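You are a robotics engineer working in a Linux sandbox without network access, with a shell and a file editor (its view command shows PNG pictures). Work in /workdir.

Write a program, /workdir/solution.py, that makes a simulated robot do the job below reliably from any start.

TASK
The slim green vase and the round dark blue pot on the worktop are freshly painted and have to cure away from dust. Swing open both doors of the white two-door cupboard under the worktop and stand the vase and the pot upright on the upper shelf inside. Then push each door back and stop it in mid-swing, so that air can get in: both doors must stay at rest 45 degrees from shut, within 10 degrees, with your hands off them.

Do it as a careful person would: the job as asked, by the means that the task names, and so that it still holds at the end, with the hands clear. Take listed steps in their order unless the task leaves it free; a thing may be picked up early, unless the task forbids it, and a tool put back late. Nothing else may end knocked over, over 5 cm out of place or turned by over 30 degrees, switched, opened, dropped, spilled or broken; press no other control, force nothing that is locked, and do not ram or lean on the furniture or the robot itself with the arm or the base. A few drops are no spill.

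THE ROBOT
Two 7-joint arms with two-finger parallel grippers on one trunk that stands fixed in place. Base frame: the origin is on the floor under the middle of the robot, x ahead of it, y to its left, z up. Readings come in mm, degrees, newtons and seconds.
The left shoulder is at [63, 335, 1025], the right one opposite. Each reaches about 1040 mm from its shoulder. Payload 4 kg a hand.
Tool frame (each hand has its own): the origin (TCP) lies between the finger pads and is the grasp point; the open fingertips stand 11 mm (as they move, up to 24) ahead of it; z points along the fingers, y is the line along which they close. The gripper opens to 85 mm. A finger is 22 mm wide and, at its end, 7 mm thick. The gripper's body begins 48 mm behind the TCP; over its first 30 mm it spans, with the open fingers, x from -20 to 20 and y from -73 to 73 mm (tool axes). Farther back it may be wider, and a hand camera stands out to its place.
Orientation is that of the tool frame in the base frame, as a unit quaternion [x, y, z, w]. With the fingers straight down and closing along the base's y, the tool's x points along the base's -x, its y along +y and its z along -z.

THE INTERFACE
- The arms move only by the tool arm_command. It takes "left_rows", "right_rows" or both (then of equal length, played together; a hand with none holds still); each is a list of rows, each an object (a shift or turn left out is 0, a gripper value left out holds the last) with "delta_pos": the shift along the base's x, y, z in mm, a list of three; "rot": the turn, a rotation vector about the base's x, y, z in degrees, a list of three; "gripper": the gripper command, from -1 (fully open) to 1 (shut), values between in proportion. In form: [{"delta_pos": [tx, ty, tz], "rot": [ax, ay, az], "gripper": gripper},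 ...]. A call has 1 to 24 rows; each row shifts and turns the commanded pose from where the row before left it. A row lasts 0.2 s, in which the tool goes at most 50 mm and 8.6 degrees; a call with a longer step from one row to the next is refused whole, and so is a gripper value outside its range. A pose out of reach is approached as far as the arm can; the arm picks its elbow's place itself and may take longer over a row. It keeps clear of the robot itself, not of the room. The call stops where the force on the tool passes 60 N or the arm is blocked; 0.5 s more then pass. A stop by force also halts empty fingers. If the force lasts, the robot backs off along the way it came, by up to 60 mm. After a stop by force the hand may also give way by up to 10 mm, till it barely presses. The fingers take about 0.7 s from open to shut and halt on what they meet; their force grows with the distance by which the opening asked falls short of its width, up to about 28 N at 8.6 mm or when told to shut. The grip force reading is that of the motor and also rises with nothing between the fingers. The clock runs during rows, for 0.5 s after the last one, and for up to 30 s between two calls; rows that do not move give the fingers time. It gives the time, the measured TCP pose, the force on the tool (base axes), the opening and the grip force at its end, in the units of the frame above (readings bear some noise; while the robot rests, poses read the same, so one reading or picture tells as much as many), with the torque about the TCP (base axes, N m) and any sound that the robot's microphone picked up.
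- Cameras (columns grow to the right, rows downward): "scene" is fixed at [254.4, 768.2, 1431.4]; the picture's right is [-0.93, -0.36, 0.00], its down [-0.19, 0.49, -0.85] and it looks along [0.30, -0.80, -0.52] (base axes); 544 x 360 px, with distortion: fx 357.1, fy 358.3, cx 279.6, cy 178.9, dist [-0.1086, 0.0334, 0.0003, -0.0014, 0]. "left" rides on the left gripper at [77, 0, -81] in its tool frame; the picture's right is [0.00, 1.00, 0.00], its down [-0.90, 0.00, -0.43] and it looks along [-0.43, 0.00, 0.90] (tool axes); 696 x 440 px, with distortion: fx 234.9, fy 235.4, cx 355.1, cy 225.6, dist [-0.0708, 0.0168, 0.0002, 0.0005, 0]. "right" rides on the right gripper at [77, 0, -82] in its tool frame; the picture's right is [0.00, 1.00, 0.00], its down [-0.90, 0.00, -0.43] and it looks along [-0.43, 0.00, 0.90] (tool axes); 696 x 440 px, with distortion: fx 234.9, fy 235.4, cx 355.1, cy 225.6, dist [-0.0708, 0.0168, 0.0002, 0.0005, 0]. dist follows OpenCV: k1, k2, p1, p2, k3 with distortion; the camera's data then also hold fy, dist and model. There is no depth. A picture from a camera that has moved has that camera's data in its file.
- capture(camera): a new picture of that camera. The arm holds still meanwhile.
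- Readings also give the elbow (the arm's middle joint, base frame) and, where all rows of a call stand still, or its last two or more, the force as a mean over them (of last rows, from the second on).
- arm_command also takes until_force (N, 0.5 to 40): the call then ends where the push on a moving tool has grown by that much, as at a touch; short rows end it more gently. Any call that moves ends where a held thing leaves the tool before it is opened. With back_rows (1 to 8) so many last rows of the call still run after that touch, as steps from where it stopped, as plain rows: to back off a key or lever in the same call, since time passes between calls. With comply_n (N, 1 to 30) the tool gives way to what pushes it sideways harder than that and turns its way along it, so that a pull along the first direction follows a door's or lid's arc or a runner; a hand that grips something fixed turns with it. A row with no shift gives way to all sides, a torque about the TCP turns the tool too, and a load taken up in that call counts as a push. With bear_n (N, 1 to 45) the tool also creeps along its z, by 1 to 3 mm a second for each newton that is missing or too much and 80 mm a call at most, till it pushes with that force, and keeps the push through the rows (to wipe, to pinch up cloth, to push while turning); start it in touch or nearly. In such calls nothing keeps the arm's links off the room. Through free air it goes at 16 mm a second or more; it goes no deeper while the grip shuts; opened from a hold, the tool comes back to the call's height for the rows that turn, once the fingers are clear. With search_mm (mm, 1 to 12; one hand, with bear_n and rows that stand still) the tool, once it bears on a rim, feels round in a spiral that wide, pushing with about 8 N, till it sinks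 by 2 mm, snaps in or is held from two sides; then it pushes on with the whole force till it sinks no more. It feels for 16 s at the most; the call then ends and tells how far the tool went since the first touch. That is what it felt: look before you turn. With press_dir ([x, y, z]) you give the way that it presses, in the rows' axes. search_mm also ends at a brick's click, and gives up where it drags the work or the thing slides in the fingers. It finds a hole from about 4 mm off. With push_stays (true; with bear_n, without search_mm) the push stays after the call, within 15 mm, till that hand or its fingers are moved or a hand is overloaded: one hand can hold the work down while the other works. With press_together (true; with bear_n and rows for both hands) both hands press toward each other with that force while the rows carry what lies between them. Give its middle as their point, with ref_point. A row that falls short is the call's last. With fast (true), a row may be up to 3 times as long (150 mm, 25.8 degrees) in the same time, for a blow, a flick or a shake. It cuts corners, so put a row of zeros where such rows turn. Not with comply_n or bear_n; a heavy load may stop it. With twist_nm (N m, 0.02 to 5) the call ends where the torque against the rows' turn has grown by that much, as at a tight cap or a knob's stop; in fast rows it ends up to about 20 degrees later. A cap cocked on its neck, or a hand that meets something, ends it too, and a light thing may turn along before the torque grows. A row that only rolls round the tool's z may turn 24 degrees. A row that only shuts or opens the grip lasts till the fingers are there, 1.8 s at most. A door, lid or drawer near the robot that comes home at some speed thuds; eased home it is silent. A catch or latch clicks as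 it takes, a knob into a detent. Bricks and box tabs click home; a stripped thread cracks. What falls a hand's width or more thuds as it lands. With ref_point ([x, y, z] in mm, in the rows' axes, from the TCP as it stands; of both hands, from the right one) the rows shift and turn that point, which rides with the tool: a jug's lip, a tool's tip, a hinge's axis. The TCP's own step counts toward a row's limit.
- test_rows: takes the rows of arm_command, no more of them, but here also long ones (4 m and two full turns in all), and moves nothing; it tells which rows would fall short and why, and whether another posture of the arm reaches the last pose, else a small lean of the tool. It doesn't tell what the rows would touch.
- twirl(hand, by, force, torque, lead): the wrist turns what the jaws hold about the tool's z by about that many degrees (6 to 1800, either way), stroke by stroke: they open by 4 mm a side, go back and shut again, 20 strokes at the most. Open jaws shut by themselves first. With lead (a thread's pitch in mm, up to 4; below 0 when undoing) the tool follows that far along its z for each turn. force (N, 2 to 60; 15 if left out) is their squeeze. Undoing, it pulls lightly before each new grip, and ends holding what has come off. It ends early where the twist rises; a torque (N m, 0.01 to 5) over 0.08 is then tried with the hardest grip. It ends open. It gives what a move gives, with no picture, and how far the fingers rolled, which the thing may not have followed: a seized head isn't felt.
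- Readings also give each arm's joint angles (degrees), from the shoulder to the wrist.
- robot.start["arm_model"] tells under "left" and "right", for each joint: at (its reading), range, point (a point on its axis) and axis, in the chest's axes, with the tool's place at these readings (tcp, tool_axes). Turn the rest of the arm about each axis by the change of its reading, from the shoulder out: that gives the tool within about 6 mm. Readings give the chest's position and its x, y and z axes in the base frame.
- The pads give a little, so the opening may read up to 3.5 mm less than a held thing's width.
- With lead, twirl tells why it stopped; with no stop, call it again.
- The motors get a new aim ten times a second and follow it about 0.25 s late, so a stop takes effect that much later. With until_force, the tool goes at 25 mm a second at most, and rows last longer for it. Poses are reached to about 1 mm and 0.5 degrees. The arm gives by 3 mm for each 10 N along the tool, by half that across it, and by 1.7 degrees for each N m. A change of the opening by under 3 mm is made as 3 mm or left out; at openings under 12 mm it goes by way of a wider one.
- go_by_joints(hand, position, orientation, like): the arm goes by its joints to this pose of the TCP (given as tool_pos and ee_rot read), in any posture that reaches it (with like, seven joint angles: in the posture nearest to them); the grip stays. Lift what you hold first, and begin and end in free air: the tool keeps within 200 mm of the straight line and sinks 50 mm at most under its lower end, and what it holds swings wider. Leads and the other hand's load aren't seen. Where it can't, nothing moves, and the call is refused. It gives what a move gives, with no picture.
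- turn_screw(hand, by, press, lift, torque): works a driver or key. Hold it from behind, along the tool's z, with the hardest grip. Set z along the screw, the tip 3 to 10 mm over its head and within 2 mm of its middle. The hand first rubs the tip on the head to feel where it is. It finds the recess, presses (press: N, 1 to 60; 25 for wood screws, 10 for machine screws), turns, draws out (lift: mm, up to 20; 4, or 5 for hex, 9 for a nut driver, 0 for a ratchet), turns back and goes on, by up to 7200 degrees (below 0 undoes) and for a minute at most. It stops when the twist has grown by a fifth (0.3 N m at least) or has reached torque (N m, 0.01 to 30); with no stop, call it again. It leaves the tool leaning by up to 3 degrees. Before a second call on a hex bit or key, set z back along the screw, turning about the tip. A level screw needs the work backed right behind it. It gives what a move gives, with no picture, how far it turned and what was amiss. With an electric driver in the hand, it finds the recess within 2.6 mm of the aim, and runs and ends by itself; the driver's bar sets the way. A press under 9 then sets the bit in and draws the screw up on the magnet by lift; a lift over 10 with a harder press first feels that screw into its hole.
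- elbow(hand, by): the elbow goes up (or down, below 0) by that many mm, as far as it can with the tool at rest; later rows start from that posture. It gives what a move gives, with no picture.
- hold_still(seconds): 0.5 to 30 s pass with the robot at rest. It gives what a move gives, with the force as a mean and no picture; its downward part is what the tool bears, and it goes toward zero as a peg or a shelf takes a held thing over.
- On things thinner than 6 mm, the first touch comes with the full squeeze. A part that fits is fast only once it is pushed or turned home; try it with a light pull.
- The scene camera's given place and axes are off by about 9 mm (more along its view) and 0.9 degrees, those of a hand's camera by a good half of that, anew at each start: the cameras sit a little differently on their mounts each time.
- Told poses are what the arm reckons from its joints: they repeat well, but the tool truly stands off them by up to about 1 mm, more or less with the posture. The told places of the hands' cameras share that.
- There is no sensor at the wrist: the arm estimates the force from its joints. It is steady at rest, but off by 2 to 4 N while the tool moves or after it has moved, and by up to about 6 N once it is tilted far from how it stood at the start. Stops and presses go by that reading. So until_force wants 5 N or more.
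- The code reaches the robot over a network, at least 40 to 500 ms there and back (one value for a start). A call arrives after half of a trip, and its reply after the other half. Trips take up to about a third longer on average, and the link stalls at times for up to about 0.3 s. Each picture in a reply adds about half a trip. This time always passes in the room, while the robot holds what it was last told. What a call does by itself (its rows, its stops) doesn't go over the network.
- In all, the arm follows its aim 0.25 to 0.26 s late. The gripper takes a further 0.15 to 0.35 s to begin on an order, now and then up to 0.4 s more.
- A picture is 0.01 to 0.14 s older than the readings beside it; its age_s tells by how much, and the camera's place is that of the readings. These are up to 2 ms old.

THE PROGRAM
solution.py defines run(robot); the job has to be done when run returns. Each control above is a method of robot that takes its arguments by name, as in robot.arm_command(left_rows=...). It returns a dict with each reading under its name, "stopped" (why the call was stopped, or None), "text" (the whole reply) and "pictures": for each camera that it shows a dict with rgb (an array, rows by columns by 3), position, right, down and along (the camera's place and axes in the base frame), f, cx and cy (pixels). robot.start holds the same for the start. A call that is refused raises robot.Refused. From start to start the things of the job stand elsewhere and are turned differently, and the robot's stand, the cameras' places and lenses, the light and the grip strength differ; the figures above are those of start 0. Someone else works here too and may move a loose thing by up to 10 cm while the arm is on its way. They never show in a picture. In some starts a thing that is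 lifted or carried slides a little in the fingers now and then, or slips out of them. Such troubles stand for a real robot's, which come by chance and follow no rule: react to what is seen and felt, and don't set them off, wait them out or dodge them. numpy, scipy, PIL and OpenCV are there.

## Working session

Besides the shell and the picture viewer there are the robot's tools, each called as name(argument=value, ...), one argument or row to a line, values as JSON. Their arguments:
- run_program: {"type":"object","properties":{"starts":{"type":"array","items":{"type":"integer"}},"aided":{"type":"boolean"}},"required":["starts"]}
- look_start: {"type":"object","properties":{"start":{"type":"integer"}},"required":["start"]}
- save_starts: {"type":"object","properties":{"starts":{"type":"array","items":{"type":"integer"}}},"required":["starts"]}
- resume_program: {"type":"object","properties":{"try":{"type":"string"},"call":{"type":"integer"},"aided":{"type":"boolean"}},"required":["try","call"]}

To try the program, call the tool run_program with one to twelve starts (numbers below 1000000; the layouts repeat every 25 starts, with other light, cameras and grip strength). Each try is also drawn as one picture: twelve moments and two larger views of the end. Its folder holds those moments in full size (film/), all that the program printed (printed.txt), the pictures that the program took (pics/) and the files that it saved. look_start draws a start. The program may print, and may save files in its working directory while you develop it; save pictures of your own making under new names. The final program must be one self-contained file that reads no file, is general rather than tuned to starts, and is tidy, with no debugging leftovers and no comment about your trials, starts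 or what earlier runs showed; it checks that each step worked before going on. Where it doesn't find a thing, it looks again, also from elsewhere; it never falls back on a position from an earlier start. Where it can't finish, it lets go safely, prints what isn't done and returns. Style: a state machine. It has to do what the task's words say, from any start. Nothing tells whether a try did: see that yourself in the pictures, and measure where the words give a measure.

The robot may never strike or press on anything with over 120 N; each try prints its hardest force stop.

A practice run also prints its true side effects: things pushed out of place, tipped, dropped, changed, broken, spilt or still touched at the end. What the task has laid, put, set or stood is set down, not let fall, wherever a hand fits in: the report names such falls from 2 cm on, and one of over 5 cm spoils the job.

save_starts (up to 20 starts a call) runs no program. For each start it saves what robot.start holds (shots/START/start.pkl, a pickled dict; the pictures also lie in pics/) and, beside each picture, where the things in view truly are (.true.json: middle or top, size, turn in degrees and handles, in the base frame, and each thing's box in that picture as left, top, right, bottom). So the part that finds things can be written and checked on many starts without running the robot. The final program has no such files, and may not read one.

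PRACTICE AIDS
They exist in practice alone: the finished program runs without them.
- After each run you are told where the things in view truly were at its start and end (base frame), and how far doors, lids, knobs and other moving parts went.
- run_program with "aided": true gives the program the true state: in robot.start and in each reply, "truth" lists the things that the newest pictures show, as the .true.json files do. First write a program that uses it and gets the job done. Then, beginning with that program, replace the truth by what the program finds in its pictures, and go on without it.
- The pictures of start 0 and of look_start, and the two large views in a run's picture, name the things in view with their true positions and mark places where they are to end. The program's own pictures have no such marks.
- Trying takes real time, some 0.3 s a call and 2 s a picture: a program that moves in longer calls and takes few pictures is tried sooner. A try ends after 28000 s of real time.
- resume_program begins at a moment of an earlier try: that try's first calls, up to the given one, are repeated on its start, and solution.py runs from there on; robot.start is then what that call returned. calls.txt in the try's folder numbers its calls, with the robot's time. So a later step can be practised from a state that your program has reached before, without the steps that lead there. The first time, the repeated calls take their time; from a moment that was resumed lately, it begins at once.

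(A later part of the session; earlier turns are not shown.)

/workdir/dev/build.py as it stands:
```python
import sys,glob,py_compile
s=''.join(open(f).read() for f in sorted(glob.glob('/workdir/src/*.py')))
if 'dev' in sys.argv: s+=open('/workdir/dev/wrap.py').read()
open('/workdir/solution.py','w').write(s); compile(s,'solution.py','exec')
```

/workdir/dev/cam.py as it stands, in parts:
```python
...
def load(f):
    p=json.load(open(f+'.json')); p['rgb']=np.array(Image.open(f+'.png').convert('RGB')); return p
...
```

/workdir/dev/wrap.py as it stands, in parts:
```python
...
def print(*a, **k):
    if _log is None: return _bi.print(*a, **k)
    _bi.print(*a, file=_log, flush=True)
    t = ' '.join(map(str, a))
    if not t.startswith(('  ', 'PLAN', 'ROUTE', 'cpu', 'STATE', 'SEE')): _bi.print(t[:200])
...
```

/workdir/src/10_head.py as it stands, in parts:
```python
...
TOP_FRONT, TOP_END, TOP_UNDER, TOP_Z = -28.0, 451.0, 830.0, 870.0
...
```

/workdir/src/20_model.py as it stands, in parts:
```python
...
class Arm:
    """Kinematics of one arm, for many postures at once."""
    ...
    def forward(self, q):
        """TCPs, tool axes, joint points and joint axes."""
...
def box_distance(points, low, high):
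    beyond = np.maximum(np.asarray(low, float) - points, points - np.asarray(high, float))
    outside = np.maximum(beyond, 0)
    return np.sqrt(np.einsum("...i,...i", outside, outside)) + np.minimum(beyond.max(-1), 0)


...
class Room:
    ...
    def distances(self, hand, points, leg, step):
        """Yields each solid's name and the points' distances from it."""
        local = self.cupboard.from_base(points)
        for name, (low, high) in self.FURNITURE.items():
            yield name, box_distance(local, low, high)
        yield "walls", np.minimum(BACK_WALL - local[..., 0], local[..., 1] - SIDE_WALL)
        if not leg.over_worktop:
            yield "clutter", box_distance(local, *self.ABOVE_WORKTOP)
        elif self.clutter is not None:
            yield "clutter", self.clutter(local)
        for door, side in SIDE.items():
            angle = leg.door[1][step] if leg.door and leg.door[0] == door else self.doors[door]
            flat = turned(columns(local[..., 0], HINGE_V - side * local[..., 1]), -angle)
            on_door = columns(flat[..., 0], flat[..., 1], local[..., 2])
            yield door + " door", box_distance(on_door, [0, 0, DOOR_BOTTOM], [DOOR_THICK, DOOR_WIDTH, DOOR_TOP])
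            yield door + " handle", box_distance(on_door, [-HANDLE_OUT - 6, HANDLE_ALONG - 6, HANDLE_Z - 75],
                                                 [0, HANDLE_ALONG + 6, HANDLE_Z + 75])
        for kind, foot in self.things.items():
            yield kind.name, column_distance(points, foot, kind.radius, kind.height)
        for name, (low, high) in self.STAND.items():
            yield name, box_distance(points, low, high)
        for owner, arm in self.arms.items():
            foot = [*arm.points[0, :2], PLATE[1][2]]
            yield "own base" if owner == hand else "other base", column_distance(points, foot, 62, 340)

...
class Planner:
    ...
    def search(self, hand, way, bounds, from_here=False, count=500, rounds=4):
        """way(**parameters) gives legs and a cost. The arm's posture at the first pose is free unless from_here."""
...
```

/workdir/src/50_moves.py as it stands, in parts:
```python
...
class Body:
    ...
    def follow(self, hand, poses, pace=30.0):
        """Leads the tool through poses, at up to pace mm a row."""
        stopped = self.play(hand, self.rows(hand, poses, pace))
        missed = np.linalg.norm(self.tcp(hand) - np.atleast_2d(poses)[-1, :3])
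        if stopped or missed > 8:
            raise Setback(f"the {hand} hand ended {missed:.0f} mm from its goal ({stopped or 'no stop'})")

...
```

```bash
cd /workdir && ls runs/011_start13 runs/011_start13/film; cat runs/011_start13/printed.txt | head; python3 - <<'E'
import pickle,numpy as np
d=pickle.load(open('runs/011_start13/shots.pkl','rb'))
prev={}
for i,s in enumerate(d['shots']):
    for n,t in s['truth'].items():
        if 'cup' in n and 'cupboard' not in n:
            if prev.get(n)!=t.get('centre'): print(i,s['n'],n,t.get('centre'),t.get('tilt')); prev[n]=t.get('centre')
print(d['shots'][3]['truth'])
print(d['shots'][3]['pic'].keys())
E
```

```text
runs/011_start13:
calls.txt
film
film.png
log.txt
pics
printed.txt
shots.pkl
solution.py

runs/011_start13/film:
00_0s.png
01_27s.png
02_43s.png
03_68s.png
04_94s.png
05_115s.png
06_149s.png
07_168s.png
08_202s.png
09_252s.png
10_298s.png
11_348s.png
4 11 mixing cup [453.0, 636.0, 917.0] 0
17 75 mixing cup [566.0, 693.0, 917.0] 0
19 79 mixing cup [543.0, 589.0, 922.0] 32
26 99 mixing cup [608.0, 820.0, 917.0] 0
28 106 mixing cup [543.0, 589.0, 922.0] 32
36 135 mixing cup [566.0, 693.0, 917.0] 0
{'left paint cupboard door': {'name': 'left paint cupboard door', 'centre': [604.0, 325.0, 490.0], 'handles': [[695.0, 165.0, 707.0]], 'moves': 'turns', 'axis': [0.0, 0.0, -1.0], 'pivot': [439.0, 478.0, 490.0], 'now': 0.0, 'shut_open': [0.0, 108.0]}, 'right paint cupboard door': {'name': 'right paint cupboard door', 'centre': [921.0, 8.0, 490.0], 'handles': [[761.0, 99.0, 707.0]], 'moves': 'turns', 'axis': [0.0, 0.0, 1.0], 'pivot': [1073.0, -157.0, 490.0], 'now': 0.0, 'shut_open': [0.0, 108.0]}, 'poured vase': {'name': 'poured vase', 'centre': [873.0, 355.0, 945.0], 'size': [67.0, 65.0, 151.0], 'yaw': -8.0, 'tilt': 0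, 'foot_top_z': [870.0, 1021.0]}, 'marbled pot': {'name': 'marbled pot', 'centre': [713.0, 267.0, 920.0], 'size': [129.0, 126.0, 100.0], 'yaw': 104.0, 'tilt': 0, 'foot_top_z': [870.0, 970.0]}, 'kitchen scale tare button': {'name': 'kitchen scale tare button', 'centre': [640.0, 469.0, 889.0], 'handles': [[640.0, 469.0, 891.0]], 'moves': 'slides', 'axis': [0.0, 0.0, -1.0], 'now': -0.0, 'shut_open': [0.0, 2.0]}}
dict_keys(['position', 'right', 'down', 'along', 'f', 'cx', 'cy', 'fy', 'dist', 'model', 'age_s', 'rgb'])
```

```bash
cd /workdir && cat > dev/data.py <<'E'
import pickle, glob, json, numpy as np, cv2
np.set_printoptions(precision=1,suppress=True,linewidth=220)
def run(path):
    d=pickle.load(open(path+'/shots.pkl','rb'))
    for s in d['shots']: s['pic']['rgb']=cv2.imdecode(s['pic']['rgb'],1)
    return d['shots']
def start(n):
    s=pickle.load(open(f'/workdir/shots/{n}/start.pkl','rb'))
    truth={}
    for f in glob.glob(f'/workdir/shots/{n}/pics/*.true.json'):
        j=json.load(open(f))
        for t in (j if isinstance(j,list) else j['things']): truth.setdefault(t['name'],t)
    return s,truth
def cup(truth):
    L=np.array(truth['left paint cupboard door']['pivot'][:2]); R=np.array(truth['right paint cupboard door']['pivot'][:2])
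    return (*(L+R)/2, np.degrees(np.arctan2(-(L-R)[0],(L-R)[1])))
def mont(ims,cols,out,scale=1):
    ims=[cv2.resize(i,None,fx=scale,fy=scale,interpolation=cv2.INTER_AREA if scale<1 else cv2.INTER_CUBIC) if scale!=1 else i for i in ims]
    ims=[np.dstack([i]*3) if i.ndim==2 else i for i in ims]
    h=max(i.shape[0] for i in ims);w=max(i.shape[1] for i in ims)
    M=np.zeros((h*((len(ims)+cols-1)//cols),w*cols,3),np.uint8)
    for k,i in enumerate(ims): M[k//cols*h:k//cols*h+i.shape[0],k%cols*w:k%cols*w+i.shape[1]]=i
    cv2.imwrite(out,M[...,::-1])
E
ls shots/0 shots/0/pics; head -c 600 shots/0/pics/000_left.true.json; cd dev && python3 - <<'E'
import data
ims=[]
for n in (0,3,8,12):
    s,t=data.start(n)
    print(n,data.cup(t),s['left_tool_pos'],s['right_tool_pos'],s['pictures']['scene']['position'])
    ims+=[s['pictures'][c]['rgb'] for c in ('scene','left','right')]
data.mont(ims,3,'/tmp/m.png',0.85)
E
```

```text
shots/0:
pics
start.pkl

shots/0/pics:
000_left.json
000_left.png
000_left.true.json
000_right.json
000_right.png
000_right.true.json
000_scene.json
000_scene.png
000_scene.true.json
{"time_s": 0.0, "things": [{"name": "left paint cupboard door", "centre": [657.0, 3.0, 490.0], "handles": [[608.0, -174.0, 707.0]], "moves": "turns", "axis": [0.0, 0.0, -1.0], "pivot": [648.0, 228.0, 490.0], "now": 0.0, "shut_open": [0.0, 108.0], "box": [229, 164, 466, 228]}, {"name": "right paint cupboard door", "centre": [657.0, -445.0, 490.0], "handles": [[608.0, -267.0, 707.0]], "moves": "turns", "axis": [0.0, 0.0, 1.0], "pivot": [648.0, -670.0, 490.0], "now": 0.0, "shut_open": [0.0, 108.0], "box": [11, 162, 299, 226]}, {"name": "poured vase", "centre": [773.0, -236.0, 945.0], "size": [67.0 (np.float64(648.0), np.float64(-221.0), np.float64(-0.0)) [543.1, 14.0, 1070.8] [386.5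, -430.6, 1110.5] [ 254.4  768.2 1431.4]
3 (np.float64(648.0), np.float64(179.5), np.float64(-0.0)) [370.8, 397.1, 1172.1] [375.8, 4.0, 1122.5] [ 121.4 1072.5 1482.2]
8 (np.float64(756.0), np.float64(89.5), np.float64(44.954849670880016)) [405.5, 216.8, 1096.7] [436.5, -143.3, 1123.0] [ 454.9 -548.9 1802.4]
12 (np.float64(698.0), np.float64(79.5), np.float64(-0.0)) [396.2, 233.2, 1175.9] [344.4, -150.1, 1184.2] [ -48.3  802.1 1498.8]
```

View /tmp/m.png

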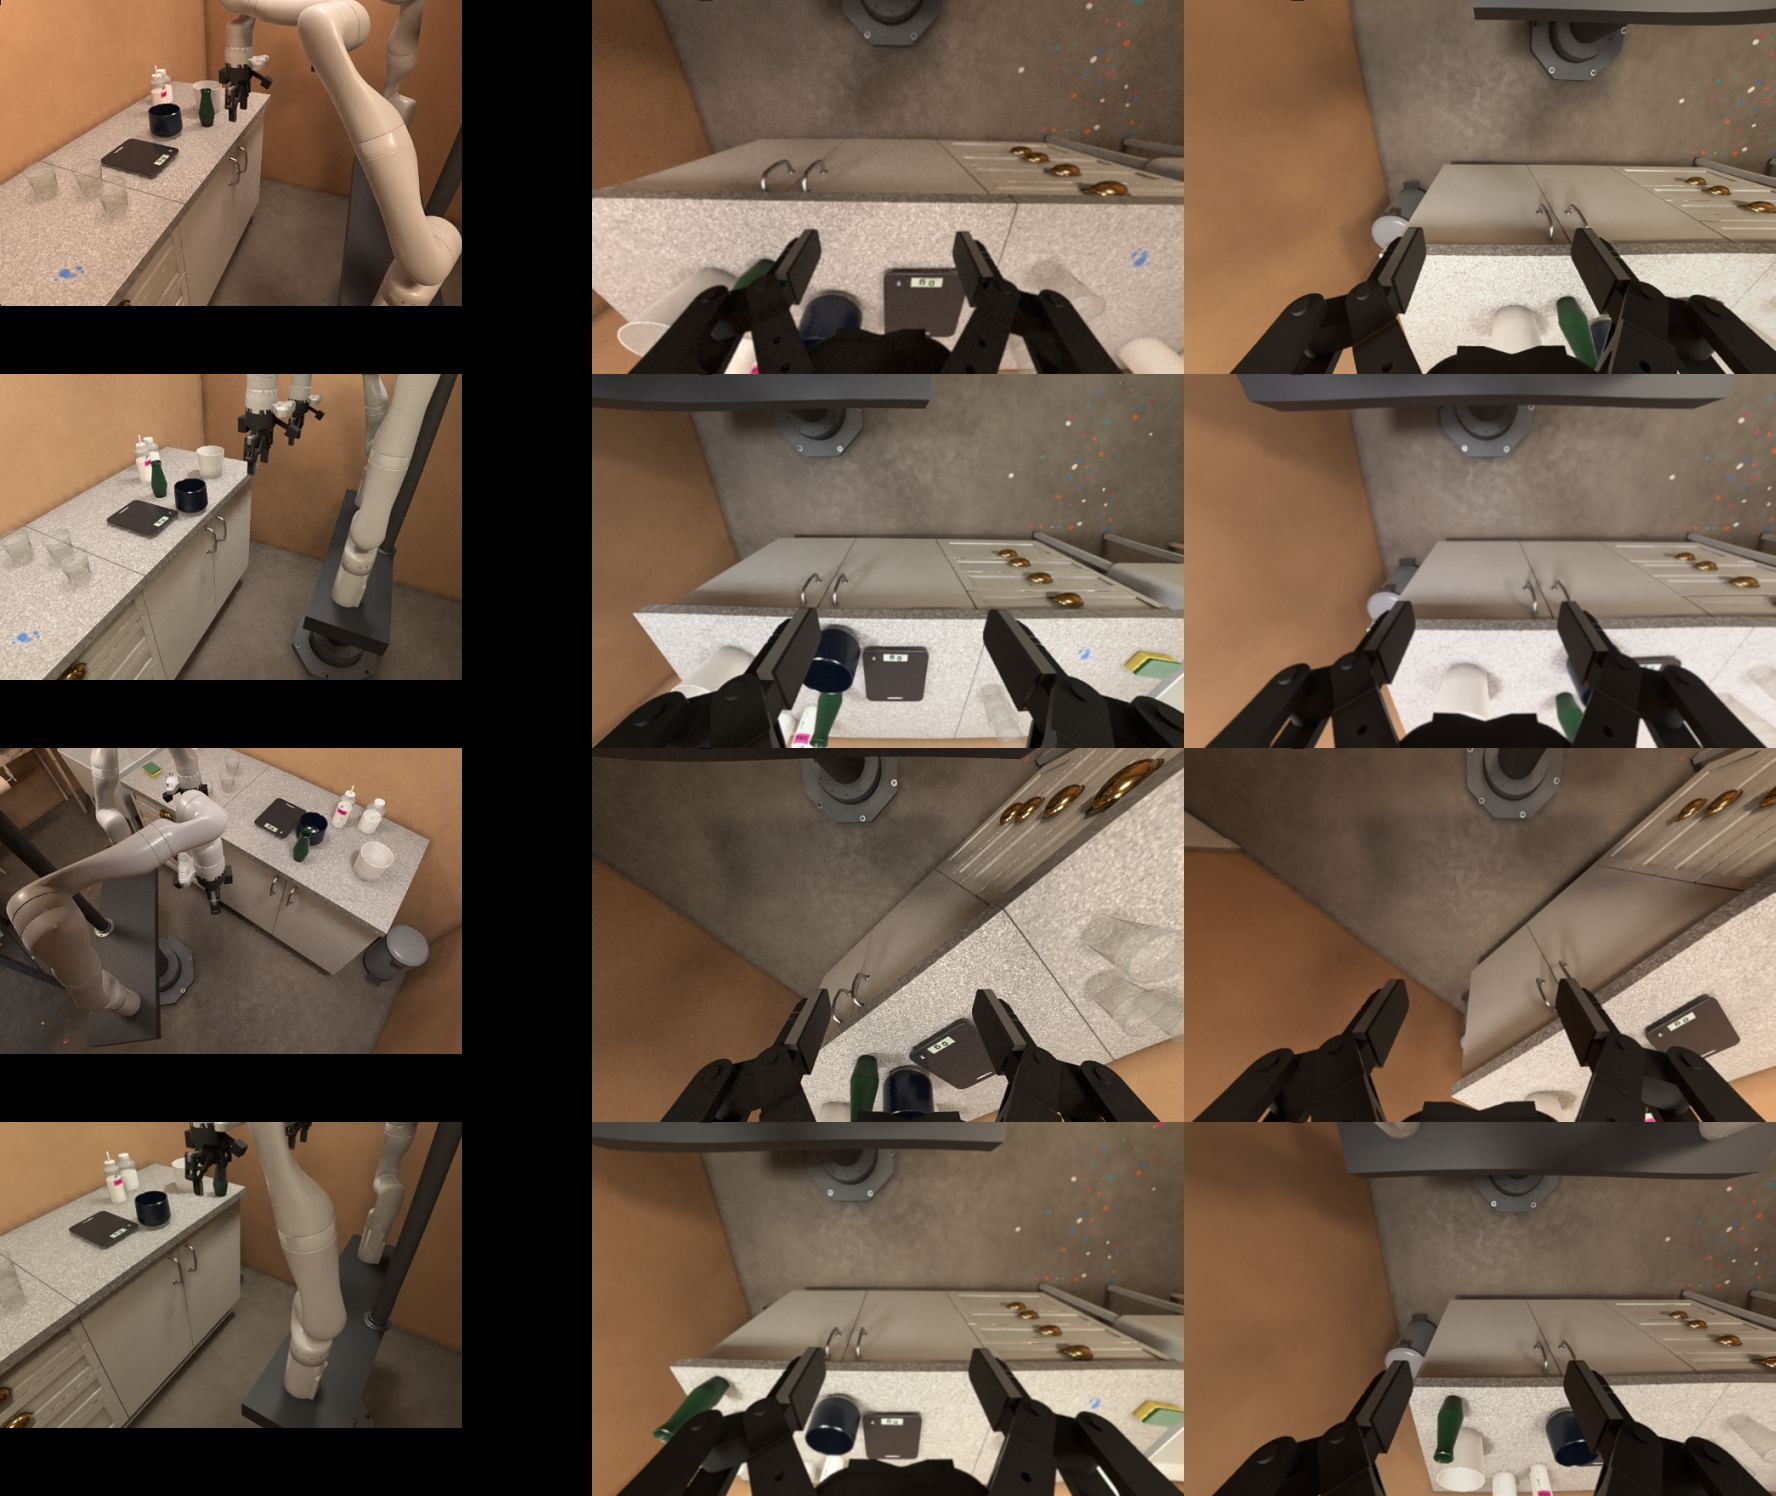

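```bash
cd /workdir/dev && python3 - <<'E'
import data
sh=data.run('/workdir/runs/011_start7')
print([(i,s['cam']) for i,s in enumerate(sh)])
data.mont([sh[i]['pic']['rgb'] for i in (3,4,5,6,7,8,9,10,14)],3,'/tmp/m.png',0.85)
E
```

```text
[(0, 'scene'), (1, 'right'), (2, 'left'), (3, 'left'), (4, 'right'), (5, 'scene'), (6, 'left'), (7, 'left'), (8, 'left'), (9, 'left'), (10, 'left'), (11, 'right'), (12, 'right'), (13, 'right'), (14, 'right'), (15, 'right'), (16, 'scene'), (17, 'right'), (18, 'right'), (19, 'right'), (20, 'right'), (21, 'right'), (22, 'right'), (23, 'right'), (24, 'right'), (25, 'right'), (26, 'scene'), (27, 'right'), (28, 'right'), (29, 'right'), (30, 'right'), (31, 'right'), (32, 'right'), (33, 'right'), (34, 'right'), (35, 'right'), (36, 'left'), (37, 'left'), (38, 'right'), (39, 'right'), (40, 'left'), (41, 'right'), (42, 'scene')]
```

View /tmp/m.png

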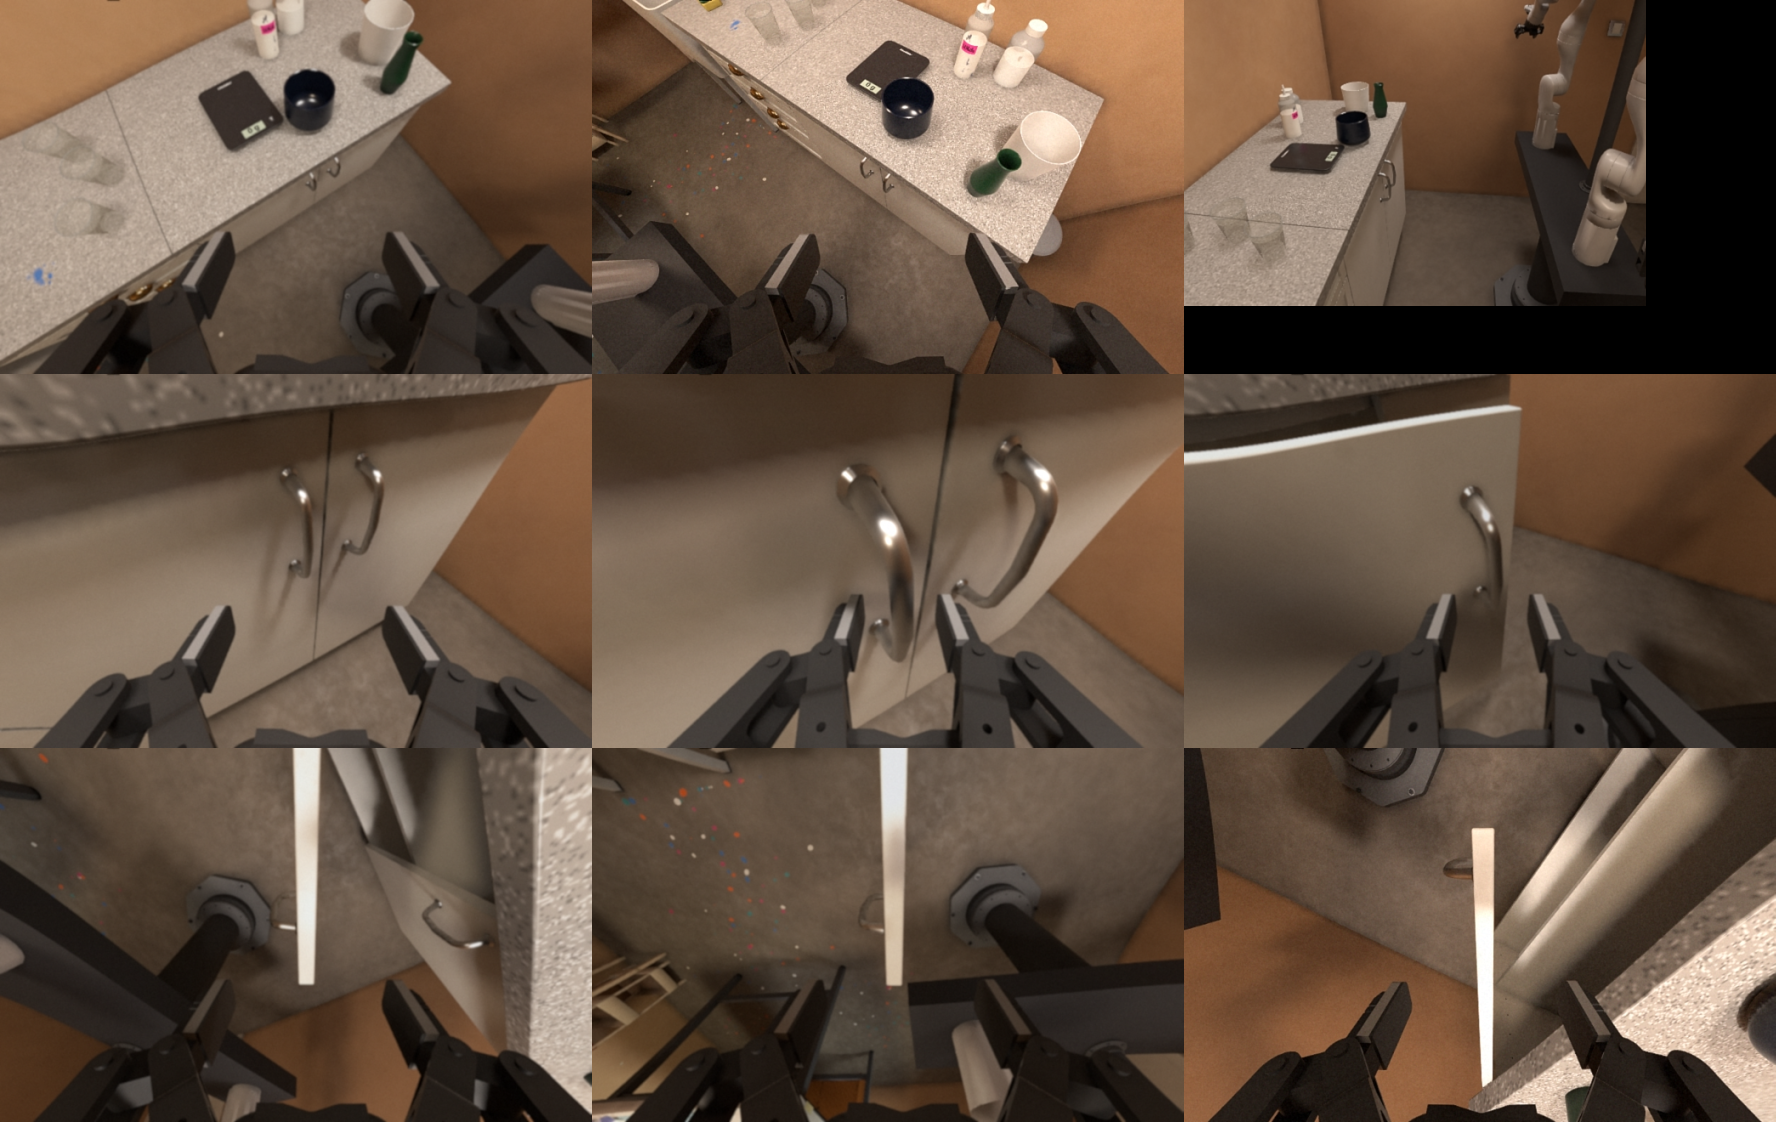

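```bash
cd /workdir/dev && python3 - <<'E'
import data,numpy as np
s,t=data.start(12)
print(s['arm_model']['right']['range'])
exec(open('/workdir/src/10_head.py').read()+open('/workdir/src/20_model.py').read())
a=Arm(s,'right')
for q in ([-3,76,-4,123,67,-70,20],[-11,69,2,128,78,-71,20]):
    tcp,rot,pts,ax=a.forward(np.array([q],float)); print(tcp,rot[0,:,2]*100,pts[0,[1,3,5]])
E
tail -3 /workdir/runs/011_start12/calls.txt | cut -c1-600; cat /workdir/runs/011_start12/printed.txt | tail -5; grep -h "go_by\|arm_c" /workdir/runs/011_*/log.txt | python3 -c "
import sys,re,numpy as np
Q=np.array([[int(x) for x in re.search(r'q\[([^\]]*)\]',l).group(1).split()] for l in sys.stdin]);print(Q.min(0),Q.max(0))"
```

```text
[[-175.0, 175.0], [-126.0, 126.0], [-175.0, 175.0], [2.0, 145.0], [-175.0, 175.0], [-117.0, 117.0], [-175.0, 175.0]]
[[449.  -52.9 712.4]] [ 26.7  88.4 -38.3] [[  60.  -335.4 1024.9]
 [ 467.6 -356.7 1127. ]
 [ 366.3 -326.6  830.9]]
[[ 439.5 -124.2  751.5]] [ 27.6  87.5 -39.9] [[  59.2 -335.3 1024.9]
 [ 444.9 -410.2 1175.4]
 [ 354.2 -394.9  874.8]]
53 118.5 s arm_command
54 120.7 s arm_command
55 122.6 s arm_command
    body.follow(hand, plan.legs["leave"], 20)
    ~~~~~~~~~~~^^^^^^^^^^^^^^^^^^^^^^^^^^^^^^
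  File "solution.py", line 623, in follow
    raise Setback(f"the {hand} hand ended {missed:.0f} mm from its goal ({stopped or 'no stop'})")
<run_path>.Setback: the right hand ended 8 mm from its goal (no stop)
[ -94  -41  -94   21 -162 -101 -155] [104 105  96 132 159  97 158]
```

```bash
cd /workdir/dev && python3 - <<'E'
import pickle,glob,numpy as np,data
from scipy.spatial.transform import Rotation as R
for f in sorted(glob.glob('/workdir/runs/01[01]_start*/shots.pkl')):
    sh=pickle.load(open(f,'rb'))['shots']; out=[]
    prev={}
    for i,s in enumerate(sh):
        r=s['readings']
        for n,t in s['truth'].items():
            if n.endswith(('vase','pot')):
                c=np.array(t['centre'])
                h=s['cam'] if s['cam']!='scene' else 'left'
                held=s['cam']!='scene' and r[h+'_gripper_force']>10 and np.linalg.norm(c-r[h+'_tool_pos'])<110
                if held:
                    loc=R.from_quat(r[h+'_ee_rot']).inv().apply(c-r[h+'_tool_pos'])
                    out.append(f"{n[-3:]}{loc.round().astype(int)}t{t['tilt']}".replace('  ',' ').replace('[ ','['))
                elif n in prev and c[2]>900 and np.linalg.norm(c-prev[n])>3: out.append(f'MOVE {n} {i} {prev[n]}->{c}')
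                prev[n]=c
    print(f.split('/')[-2],*[o for k,o in enumerate(out) if k%5 in (0,3) or 'MOVE' in o])
E
```

```text
010_start0 ase[-50  1 28]t0 ase[-51  1 27]t0 pot[-24 58 31]t10 pot[-26 58 32]t10
010_start23 ase[-50  0 27]t0 ase[-50  1 27]t1 pot[-31 -55 30]t3 pot[-32 -55 29]t3
010_start8 ase[-51 -1 28]t0 ase[-50  0 28]t0 pot[-30 -55 24]t2 ase[-15 80 39]t0 ase[2 79 25]t0
011_start1 ase[-50  0 30]t0 ase[-50  1 29]t2 pot[-32 55 23]t2 ase[-17 -94 38]t0 ase[-3 -94 28]t0
011_start10 ase[-51  0 26]t1 ase[-51  0 26]t1 pot[-34 54 25]t1 pot[-32 54 25]t1
011_start11 ase[-50  0 27]t0 ase[-50  0 25]t0 pot[-27 58 33]t8 pot[-25 60 33]t8
011_start12
011_start13 ase[-51  1 24]t0 ase[-51  0 24]t1 pot[-34 -54 25]t0 pot[-34 -54 24]t0
011_start14 ase[-51  1 26]t0 ase[-52  1 24]t3 pot[-33 -54 23]t1 pot[-33 -55 24]t1
011_start2 ase[-50 -2 28]t0 ase[-51 -3 25]t3 pot[-28 55 27]t5 pot[-28 55 28]t5 pot[-28 55 28]t5
011_start3 ase[-48  0 29]t0 ase[-49  0 29]t1 pot[-33 54 21]t1 pot[-31 55 25]t4
011_start5 ase[-51  0 27]t1 ase[-50 -1 26]t0 pot[-34 -55 26]t1 pot[-34 -54 24]t1
011_start6 ase[-51  0 24]t0 ase[-52  0 24]t1 pot[-32 -54 23]t2 pot[-33 -53 23]t2
011_start7 ase[-51  0 26]t0 ase[-51 -1 26]t0 pot[-30 -56 29]t7 pot[-29 -57 29]t7
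011_start9 ase[-50 -1 25]t1 ase[-50 -1 25]t1 pot[-29 57 27]t5 pot[-29 57 27]t5
```

```bash
cd /workdir && python3 - <<'E'
import re
p='src/20_model.py'; s=open(p).read()
s=s.replace('''        elif self.clutter is not None:
            yield "clutter", self.clutter(local)
''','''        elif leg.name == "travel":
            yield "clutter", box_distance(local, self.ABOVE_WORKTOP[0], [self.FAR, self.FAR, TOP_Z + 135])
''')
open(p,'w').write(s)
p='src/50_moves.py'; s=open(p).read()
s=s.replace("missed > 8","missed > 16")
open(p,'w').write(s)
E
python3 dev/build.py dev
```

```text
(no output)
```

run_program(
  starts=[40,41,42,43,44,45,46,47,49,29,37,38],
  aided=true,
)

```text
start 40: the program ran to its end; ended at 351 s after 162 calls; force stops 0; side effects: none; picture: runs/012_start40/film.png
truly, at the start (base frame, mm): left paint cupboard door middle [707.0, 253.0, 490.0], turned to 0.0 degrees (shut 0.0, open 108.0); right paint cupboard door middle [707.0, -195.0, 490.0], turned to 0.0 degrees (shut 0.0, open 108.0); poured vase middle [713.0, -228.0, 945.0], turned 168.0 degrees; marbled pot middle [850.0, -58.0, 920.0], turned 49.0 degrees
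truly, at the end (base frame, mm): left paint cupboard door middle [547.0, 311.0, 490.0], turned to 44.4 degrees (shut 0.0, open 108.0); right paint cupboard door middle [544.0, -256.0, 490.0], turned to 45.5 degrees (shut 0.0, open 108.0); poured vase middle [834.0, -68.0, 575.0], turned 171.0 degrees; marbled pot middle [821.0, 104.0, 550.0], turned 55.0 degrees
truly, parts that move: left paint cupboard door turns from 0 (shut) to 108 (open) degrees: 0 at the start, 0 to 96.9 on the way, 44.4 at the end; right paint cupboard door turns from 0 (shut) to 108 (open) degrees: 0 at the start, 0 to 95.8 on the way, 45.5 at the end; kitchen scale tare button slides from 0 (shut) to 2 (open) mm: -0 at the start, -0 to -0 on the way, -0 at the end

start 41: the program ran to its end; ended at 335 s after 161 calls; force stops 0; side effects: none; picture: runs/012_start41/film.png
truly, at the start (base frame, mm): left paint cupboard door middle [707.0, 253.0, 490.0], turned to 0.0 degrees (shut 0.0, open 108.0); right paint cupboard door middle [707.0, -195.0, 490.0], turned to 0.0 degrees (shut 0.0, open 108.0); poured vase middle [737.0, 14.0, 945.0], turned 65.0 degrees; marbled pot middle [769.0, 151.0, 920.0], turned -94.0 degrees
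truly, at the end (base frame, mm): left paint cupboard door middle [548.0, 311.0, 490.0], turned to 44.2 degrees (shut 0.0, open 108.0); right paint cupboard door middle [544.0, -256.0, 490.0], turned to 45.4 degrees (shut 0.0, open 108.0); poured vase middle [833.0, 133.0, 575.0], turned 68.0 degrees; marbled pot middle [834.0, -25.0, 550.0], turned -160.0 degrees
truly, parts that move: left paint cupboard door turns from 0 (shut) to 108 (open) degrees: 0 at the start, 0 to 96.8 on the way, 44.2 at the end; right paint cupboard door turns from 0 (shut) to 108 (open) degrees: 0 at the start, 0 to 95.6 on the way, 45.4 at the end; kitchen scale tare button slides from 0 (shut) to 2 (open) mm: -0 at the start, -0 to -0 on the way, -0 at the end

start 42: the program ran to its end; ended at 366 s after 157 calls; force stops 0; side effects: none; picture: runs/012_start42/film.png
truly, at the start (base frame, mm): left paint cupboard door middle [657.0, 403.0, 490.0], turned to 0.0 degrees (shut 0.0, open 108.0); right paint cupboard door middle [657.0, -45.0, 490.0], turned to 0.0 degrees (shut 0.0, open 108.0); poured vase middle [894.0, 111.0, 945.0], turned 37.0 degrees; marbled pot middle [729.0, 74.0, 920.0], turned -25.0 degrees; kitchen scale tare button middle [784.0, 233.0, 889.0], slid to -0.0 (shut 0.0, open 2.0)
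truly, at the end (base frame, mm): left paint cupboard door middle [498.0, 461.0, 490.0], turned to 44.3 degrees (shut 0.0, open 108.0); right paint cupboard door middle [497.0, -103.0, 490.0], turned to 44.4 degrees (shut 0.0, open 108.0); poured vase middle [779.0, 409.0, 575.0], turned 47.0 degrees; marbled pot middle [770.0, 98.0, 550.0], turned -6.0 degrees
truly, parts that move: left paint cupboard door turns from 0 (shut) to 108 (open) degrees: 0 at the start, 0 to 96.8 on the way, 44.3 at the end; right paint cupboard door turns from 0 (shut) to 108 (open) degrees: 0 at the start, 0 to 95.7 on the way, 44.4 at the end; kitchen scale tare button slides from 0 (shut) to 2 (open) mm: -0 at the start, -0 to -0 on the way, -0 at the end

start 43: the program ran to its end; ended at 354 s after 156 calls; force stops 0; side effects: none; picture: runs/012_start43/film.png
truly, at the start (base frame, mm): left paint cupboard door middle [707.0, 253.0, 490.0], turned to 0.0 degrees (shut 0.0, open 108.0); right paint cupboard door middle [707.0, -195.0, 490.0], turned to 0.0 degrees (shut 0.0, open 108.0); poured vase middle [784.0, -193.0, 945.0], turned 128.0 degrees; marbled pot middle [816.0, 37.0, 920.0], turned 35.0 degrees
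truly, at the end (base frame, mm): left paint cupboard door middle [548.0, 311.0, 490.0], turned to 44.3 degrees (shut 0.0, open 108.0); right paint cupboard door middle [547.0, -253.0, 490.0], turned to 44.5 degrees (shut 0.0, open 108.0); poured vase middle [836.0, -28.0, 575.0], turned 130.0 degrees; marbled pot middle [846.0, -163.0, 550.0], turned 12.0 degrees
truly, parts that move: left paint cupboard door turns from 0 (shut) to 108 (open) degrees: 0 at the start, 0 to 96.7 on the way, 44.3 at the end; right paint cupboard door turns from 0 (shut) to 108 (open) degrees: 0 at the start, 0 to 96 on the way, 44.5 at the end; kitchen scale tare button slides from 0 (shut) to 2 (open) mm: -0 at the start, -0 to -0 on the way, -0 at the end

start 44: the program ran to its end; ended at 365 s after 165 calls; force stops 0; side effects: none; picture: runs/012_start44/film.png
truly, at the start (base frame, mm): left paint cupboard door middle [657.0, 103.0, 490.0], turned to 0.0 degrees (shut 0.0, open 108.0); right paint cupboard door middle [657.0, -345.0, 490.0], turned to 0.0 degrees (shut 0.0, open 108.0); poured vase middle [877.0, -156.0, 945.0], turned -9.0 degrees; marbled pot middle [683.0, -117.0, 920.0], turned 101.0 degrees
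truly, at the end (base frame, mm): left paint cupboard door middle [497.0, 161.0, 490.0], turned to 44.5 degrees (shut 0.0, open 108.0); right paint cupboard door middle [496.0, -404.0, 490.0], turned to 44.8 degrees (shut 0.0, open 108.0); poured vase middle [790.0, 32.0, 575.0], turned -51.0 degrees; marbled pot middle [777.0, -137.0, 550.0], turned 74.0 degrees
truly, parts that move: left paint cupboard door turns from 0 (shut) to 108 (open) degrees: 0 at the start, 0 to 96.9 on the way, 44.5 at the end; right paint cupboard door turns from 0 (shut) to 108 (open) degrees: 0 at the start, 0 to 97 on the way, 44.8 at the end; kitchen scale tare button slides from 0 (shut) to 2 (open) mm: -0 at the start, -0 to -0 on the way, -0 at the end

start 45: the program ran to its end; ended at 371 s after 164 calls; force stops 0; side effects: none; picture: runs/012_start45/film.png
truly, at the start (base frame, mm): left paint cupboard door middle [707.0, 253.0, 490.0], turned to 0.0 degrees (shut 0.0, open 108.0); right paint cupboard door middle [707.0, -195.0, 490.0], turned to 0.0 degrees (shut 0.0, open 108.0); poured vase middle [764.0, 22.0, 945.0], turned 125.0 degrees; marbled pot middle [800.0, 178.0, 920.0], turned 0.0 degrees; kitchen scale tare button middle [834.0, 273.0, 889.0], slid to -0.0 (shut 0.0, open 2.0)
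truly, at the end (base frame, mm): left paint cupboard door middle [547.0, 311.0, 490.0], turned to 44.4 degrees (shut 0.0, open 108.0); right paint cupboard door middle [545.0, -255.0, 490.0], turned to 45.2 degrees (shut 0.0, open 108.0); poured vase middle [843.0, 51.0, 575.0], turned 136.0 degrees
truly, parts that move: left paint cupboard door turns from 0 (shut) to 108 (open) degrees: 0 at the start, 0 to 96.9 on the way, 44.4 at the end; right paint cupboard door turns from 0 (shut) to 108 (open) degrees: 0 at the start, 0 to 96 on the way, 45.2 at the end; kitchen scale tare button slides from 0 (shut) to 2 (open) mm: -0 at the start, -0 to -0 on the way, -0 at the end; top supply chest drawer slides from 0 (shut) to 445 (open) mm: 0 at the start, 0 to 0 on the way, 0 at the end; second supply chest drawer slides from 0 (shut) to 445 (open) mm: 0 at the start, 0 to 0 on the way, 0 at the end

start 46: the program ran to its end; ended at 401 s after 158 calls; force stops 0; side effects: none; picture: runs/012_start46/film.png
truly, at the start (base frame, mm): left paint cupboard door middle [707.0, 353.0, 490.0], turned to 0.0 degrees (shut 0.0, open 108.0); right paint cupboard door middle [707.0, -95.0, 490.0], turned to 0.0 degrees (shut 0.0, open 108.0); poured vase middle [946.0, 279.0, 945.0], turned -42.0 degrees; marbled pot middle [765.0, 254.0, 920.0], turned -93.0 degrees; kitchen scale tare button middle [834.0, 378.0, 889.0], slid to -0.0 (shut 0.0, open 2.0)
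truly, at the end (base frame, mm): left paint cupboard door middle [548.0, 411.0, 490.0], turned to 44.3 degrees (shut 0.0, open 108.0); right paint cupboard door middle [545.0, -155.0, 490.0], turned to 45.3 degrees (shut 0.0, open 108.0); poured vase middle [828.0, -59.0, 575.0], turned -35.0 degrees; marbled pot middle [842.0, 121.0, 550.0], turned -72.0 degrees
truly, parts that move: left paint cupboard door turns from 0 (shut) to 108 (open) degrees: 0 at the start, 0 to 96.9 on the way, 44.3 at the end; right paint cupboard door turns from 0 (shut) to 108 (open) degrees: 0 at the start, 0 to 95.9 on the way, 45.3 at the end; kitchen scale tare button slides from 0 (shut) to 2 (open) mm: -0 at the start, -0 to -0 on the way, -0 at the end

start 47: the program ran to its end; ended at 376 s after 161 calls; force stops 0; side effects: none; picture: runs/012_start47/film.png
truly, at the start (base frame, mm): left paint cupboard door middle [707.0, 253.0, 490.0], turned to 0.0 degrees (shut 0.0, open 108.0); right paint cupboard door middle [707.0, -195.0, 490.0], turned to 0.0 degrees (shut 0.0, open 108.0); poured vase middle [835.0, -181.0, 945.0], turned 2.0 degrees; marbled pot middle [872.0, -51.0, 920.0], turned -164.0 degrees
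truly, at the end (base frame, mm): left paint cupboard door middle [548.0, 311.0, 490.0], turned to 44.2 degrees (shut 0.0, open 108.0); right paint cupboard door middle [546.0, -254.0, 490.0], turned to 44.8 degrees (shut 0.0, open 108.0); poured vase middle [835.0, -18.0, 575.0], turned -9.0 degrees; marbled pot middle [828.0, -197.0, 550.0], turned 148.0 degrees
truly, parts that move: left paint cupboard door turns from 0 (shut) to 108 (open) degrees: 0 at the start, 0 to 96.6 on the way, 44.2 at the end; right paint cupboard door turns from 0 (shut) to 108 (open) degrees: 0 at the start, 0 to 95.8 on the way, 44.8 at the end; kitchen scale tare button slides from 0 (shut) to 2 (open) mm: -0 at the start, -0 to -0 on the way, -0 at the end

start 49: the program ran to its end; ended at 390 s after 160 calls; force stops 0; side effects: none; picture: runs/012_start49/film.png
truly, at the start (base frame, mm): left paint cupboard door middle [757.0, 253.0, 490.0], turned to 0.0 degrees (shut 0.0, open 108.0); right paint cupboard door middle [757.0, -195.0, 490.0], turned to 0.0 degrees (shut 0.0, open 108.0); poured vase middle [803.0, -189.0, 945.0], turned 92.0 degrees; marbled pot middle [850.0, -33.0, 920.0], turned 0.0 degrees
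truly, at the end (base frame, mm): left paint cupboard door middle [597.0, 312.0, 490.0], turned to 44.6 degrees (shut 0.0, open 108.0); right paint cupboard door middle [595.0, -255.0, 490.0], turned to 45.2 degrees (shut 0.0, open 108.0); poured vase middle [888.0, -11.0, 575.0], turned 79.0 degrees; top paint cupboard shelf top [1030.0, 29.0, 500.0], turned -90.0 degrees; marbled pot middle [884.0, -201.0, 550.0], turned -24.0 degrees
truly, parts that move: left paint cupboard door turns from 0 (shut) to 108 (open) degrees: 0 at the start, 0 to 96.8 on the way, 44.6 at the end; right paint cupboard door turns from 0 (shut) to 108 (open) degrees: 0 at the start, 0 to 96 on the way, 45.2 at the end; kitchen scale tare button slides from 0 (shut) to 2 (open) mm: -0 at the start, -0 to -0 on the way, -0 at the end

start 29: the program ran to its end; ended at 317 s after 154 calls; force stops 0; side effects: none; picture: runs/012_start29/film.png
truly, at the start (base frame, mm): left paint cupboard door middle [707.0, 253.0, 490.0], turned to 0.0 degrees (shut 0.0, open 108.0); right paint cupboard door middle [707.0, -195.0, 490.0], turned to 0.0 degrees (shut 0.0, open 108.0); poured vase middle [733.0, -105.0, 945.0], turned -30.0 degrees; marbled pot middle [755.0, 52.0, 920.0], turned -104.0 degrees
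truly, at the end (base frame, mm): left paint cupboard door middle [548.0, 311.0, 490.0], turned to 44.3 degrees (shut 0.0, open 108.0); right paint cupboard door middle [545.0, -255.0, 490.0], turned to 45.1 degrees (shut 0.0, open 108.0); poured vase middle [822.0, -55.0, 575.0], turned -61.0 degrees; marbled pot middle [819.0, 122.0, 550.0], turned -124.0 degrees
truly, parts that move: left paint cupboard door turns from 0 (shut) to 108 (open) degrees: 0 at the start, 0 to 96.7 on the way, 44.3 at the end; right paint cupboard door turns from 0 (shut) to 108 (open) degrees: 0 at the start, 0 to 95.7 on the way, 45.1 at the end; kitchen scale tare button slides from 0 (shut) to 2 (open) mm: -0 at the start, -0 to -0 on the way, -0 at the end

start 37: the program ran to its end; ended at 340 s after 164 calls; force stops 0; side effects: none; picture: runs/012_start37/film.png
truly, at the start (base frame, mm): left paint cupboard door middle [707.0, 303.0, 490.0], turned to 0.0 degrees (shut 0.0, open 108.0); right paint cupboard door middle [707.0, -145.0, 490.0], turned to 0.0 degrees (shut 0.0, open 108.0); poured vase middle [719.0, -244.0, 945.0], turned -114.0 degrees; marbled pot middle [800.0, 79.0, 920.0], turned 0.0 degrees
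truly, at the end (base frame, mm): left paint cupboard door middle [547.0, 362.0, 490.0], turned to 44.6 degrees (shut 0.0, open 108.0); right paint cupboard door middle [547.0, -204.0, 490.0], turned to 44.7 degrees (shut 0.0, open 108.0); poured vase middle [821.0, -19.0, 575.0], turned -117.0 degrees; marbled pot middle [833.0, 110.0, 550.0], turned 6.0 degrees
truly, parts that move: left paint cupboard door turns from 0 (shut) to 108 (open) degrees: 0 at the start, 0 to 96.7 on the way, 44.6 at the end; right paint cupboard door turns from 0 (shut) to 108 (open) degrees: 0 at the start, 0 to 96.4 on the way, 44.7 at the end; top supply chest drawer slides from 0 (shut) to 445 (open) mm: 0 at the start, 0 to 0 on the way, 0 at the end; kitchen scale tare button slides from 0 (shut) to 2 (open) mm: -0 at the start, -0 to -0 on the way, -0 at the end

start 38: the program ran to its end; ended at 370 s after 164 calls; force stops 0; side effects: none; picture: runs/012_start38/film.png
truly, at the start (base frame, mm): left paint cupboard door middle [604.0, 325.0, 490.0], turned to 0.0 degrees (shut 0.0, open 108.0); right paint cupboard door middle [921.0, 8.0, 490.0], turned to 0.0 degrees (shut 0.0, open 108.0); poured vase middle [873.0, 355.0, 945.0], turned -8.0 degrees; marbled pot middle [713.0, 267.0, 920.0], turned 104.0 degrees; kitchen scale tare button middle [640.0, 469.0, 889.0], slid to -0.0 (shut 0.0, open 2.0); mixing cup middle [453.0, 636.0, 917.0], turned 45.0 degrees; kitchen scale middle [662.0, 569.0, 879.0], turned -45.0 degrees; mixing cup middle [566.0, 693.0, 917.0], turned 45.0 degrees
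truly, at the end (base frame, mm): left paint cupboard door middle [450.0, 254.0, 490.0], turned to 44.4 degrees (shut 0.0, open 108.0); right paint cupboard door middle [849.0, -146.0, 490.0], turned to 44.5 degrees (shut 0.0, open 108.0); poured vase middle [888.0, 212.0, 575.0], turned 26.0 degrees; top paint cupboard shelf top [955.0, 360.0, 500.0], turned -45.0 degrees; marbled pot middle [662.0, 429.0, 550.0], turned 108.0 degrees; sponge middle [177.0, 912.0, 886.0]; mixing cup middle [453.0, 636.0, 917.0], turned 45.0 degrees; kitchen roll middle [396.0, 1131.0, 985.0], turned 45.0 degrees; mixing cup middle [566.0, 693.0, 917.0], turned 45.0 degrees
truly, parts that move: left paint cupboard door turns from 0 (shut) to 108 (open) degrees: 0 at the start, 0 to 78.7 on the way, 44.4 at the end; right paint cupboard door turns from 0 (shut) to 108 (open) degrees: 0 at the start, 0 to 96 on the way, 44.5 at the end; kitchen scale tare button slides from 0 (shut) to 2 (open) mm: -0 at the start, -0 to -0 on the way, -0 at the end; top supply chest drawer slides from 0 (shut) to 445 (open) mm: 0 at the start, 0 to 0 on the way, 0 at the end; second supply chest drawer slides from 0 (shut) to 445 (open) mm: 0 at the start, 0 to 0 on the way, 0 at the end
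```

```bash
cd /workdir/dev && cat /workdir/runs/012_*/printed.txt; cat > slides.py <<'E'
import pickle,glob,numpy as np,data,sys
from scipy.spatial.transform import Rotation as R
for f in sorted(glob.glob(f'/workdir/runs/{sys.argv[1]}_start*/shots.pkl')):
    sh=pickle.load(open(f,'rb'))['shots']; out=[]
    prev={};ref={}
    for i,s in enumerate(sh):
        r=s['readings']
        for n,t in s['truth'].items():
            if 'centre' in t and 'moves' not in t and 'cup' not in n:
                c=np.array(t['centre'])
                h=s['cam'] if s['cam']!='scene' else 'left'
                held=n.endswith(('vase','pot')) and s['cam']!='scene' and r[h+'_gripper_force']>10 and np.linalg.norm(c-r[h+'_tool_pos'])<85
                if held:
                    loc=R.from_quat(r[h+'_ee_rot']).inv().apply(c-r[h+'_tool_pos'])
                    ref.setdefault(n,[]).append([*loc,t['tilt'],r[h+'_gripper_width']])
                elif n in prev and c[2]>880 and np.linalg.norm(c-prev[n])>3: out.append(f'MOVE {n} {i} {prev[n]}->{c}')
                prev[n]=c
    print(f.split('/')[-2],*out,*[f"{n[-4:]} ptp{np.ptp(v,axis=0)} tilt{np.max(v,0)[3]}" for n,v in ref.items()])
E
python3 slides.py 012
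```

```text
012_start29 vase ptp[1.2 1.  0.8 0.  0. ] tilt0.0  pot ptp[1.  0.8 1.  0.  0. ] tilt2.0
012_start37 vase ptp[60.1 68.9 17.9  0.  31.2] tilt0.0  pot ptp[1.1 0.4 1.4 0.  0. ] tilt7.0
012_start38 vase ptp[0.8 0.4 0.8 1.  0. ] tilt1.0  pot ptp[0.6 0.6 0.9 0.  0. ] tilt4.0
012_start40 vase ptp[0.9 0.6 0.8 1.  0. ] tilt1.0  pot ptp[0.5 0.7 1.1 0.  0. ] tilt4.0
012_start41 vase ptp[1.5 1.  1.3 1.  0. ] tilt1.0  pot ptp[1.3 1.4 3.9 2.  1.3] tilt8.0
012_start42 vase ptp[1.7 1.1 1.6 2.  0. ] tilt3.0  pot ptp[0.8 0.7 0.7 0.  0. ] tilt2.0
012_start43 vase ptp[1.9 1.3 1.1 1.  0. ] tilt1.0  pot ptp[1.2 0.8 0.9 1.  0. ] tilt11.0
012_start44 vase ptp[1.8 0.8 0.9 1.  0. ] tilt1.0  pot ptp[0.7 0.9 0.6 0.  0. ] tilt4.0
012_start45 vase ptp[1.3 1.4 0.9 1.  0. ] tilt1.0  pot ptp[ 1.8  1.8 19.3  6.   4.4] tilt10.0
012_start46 vase ptp[1.9 0.7 5.8 6.  0.2] tilt6.0  pot ptp[0.5 1.6 1.4 1.  0. ] tilt8.0
012_start47 vase ptp[1.6 1.  1.1 1.  0. ] tilt1.0  pot ptp[1.5 1.5 1.2 1.  0. ] tilt6.0
012_start49 vase ptp[1.1 1.2 1.2 1.  0. ] tilt1.0  pot ptp[1.8 0.5 0.2 0.  0.4] tilt7.0
```

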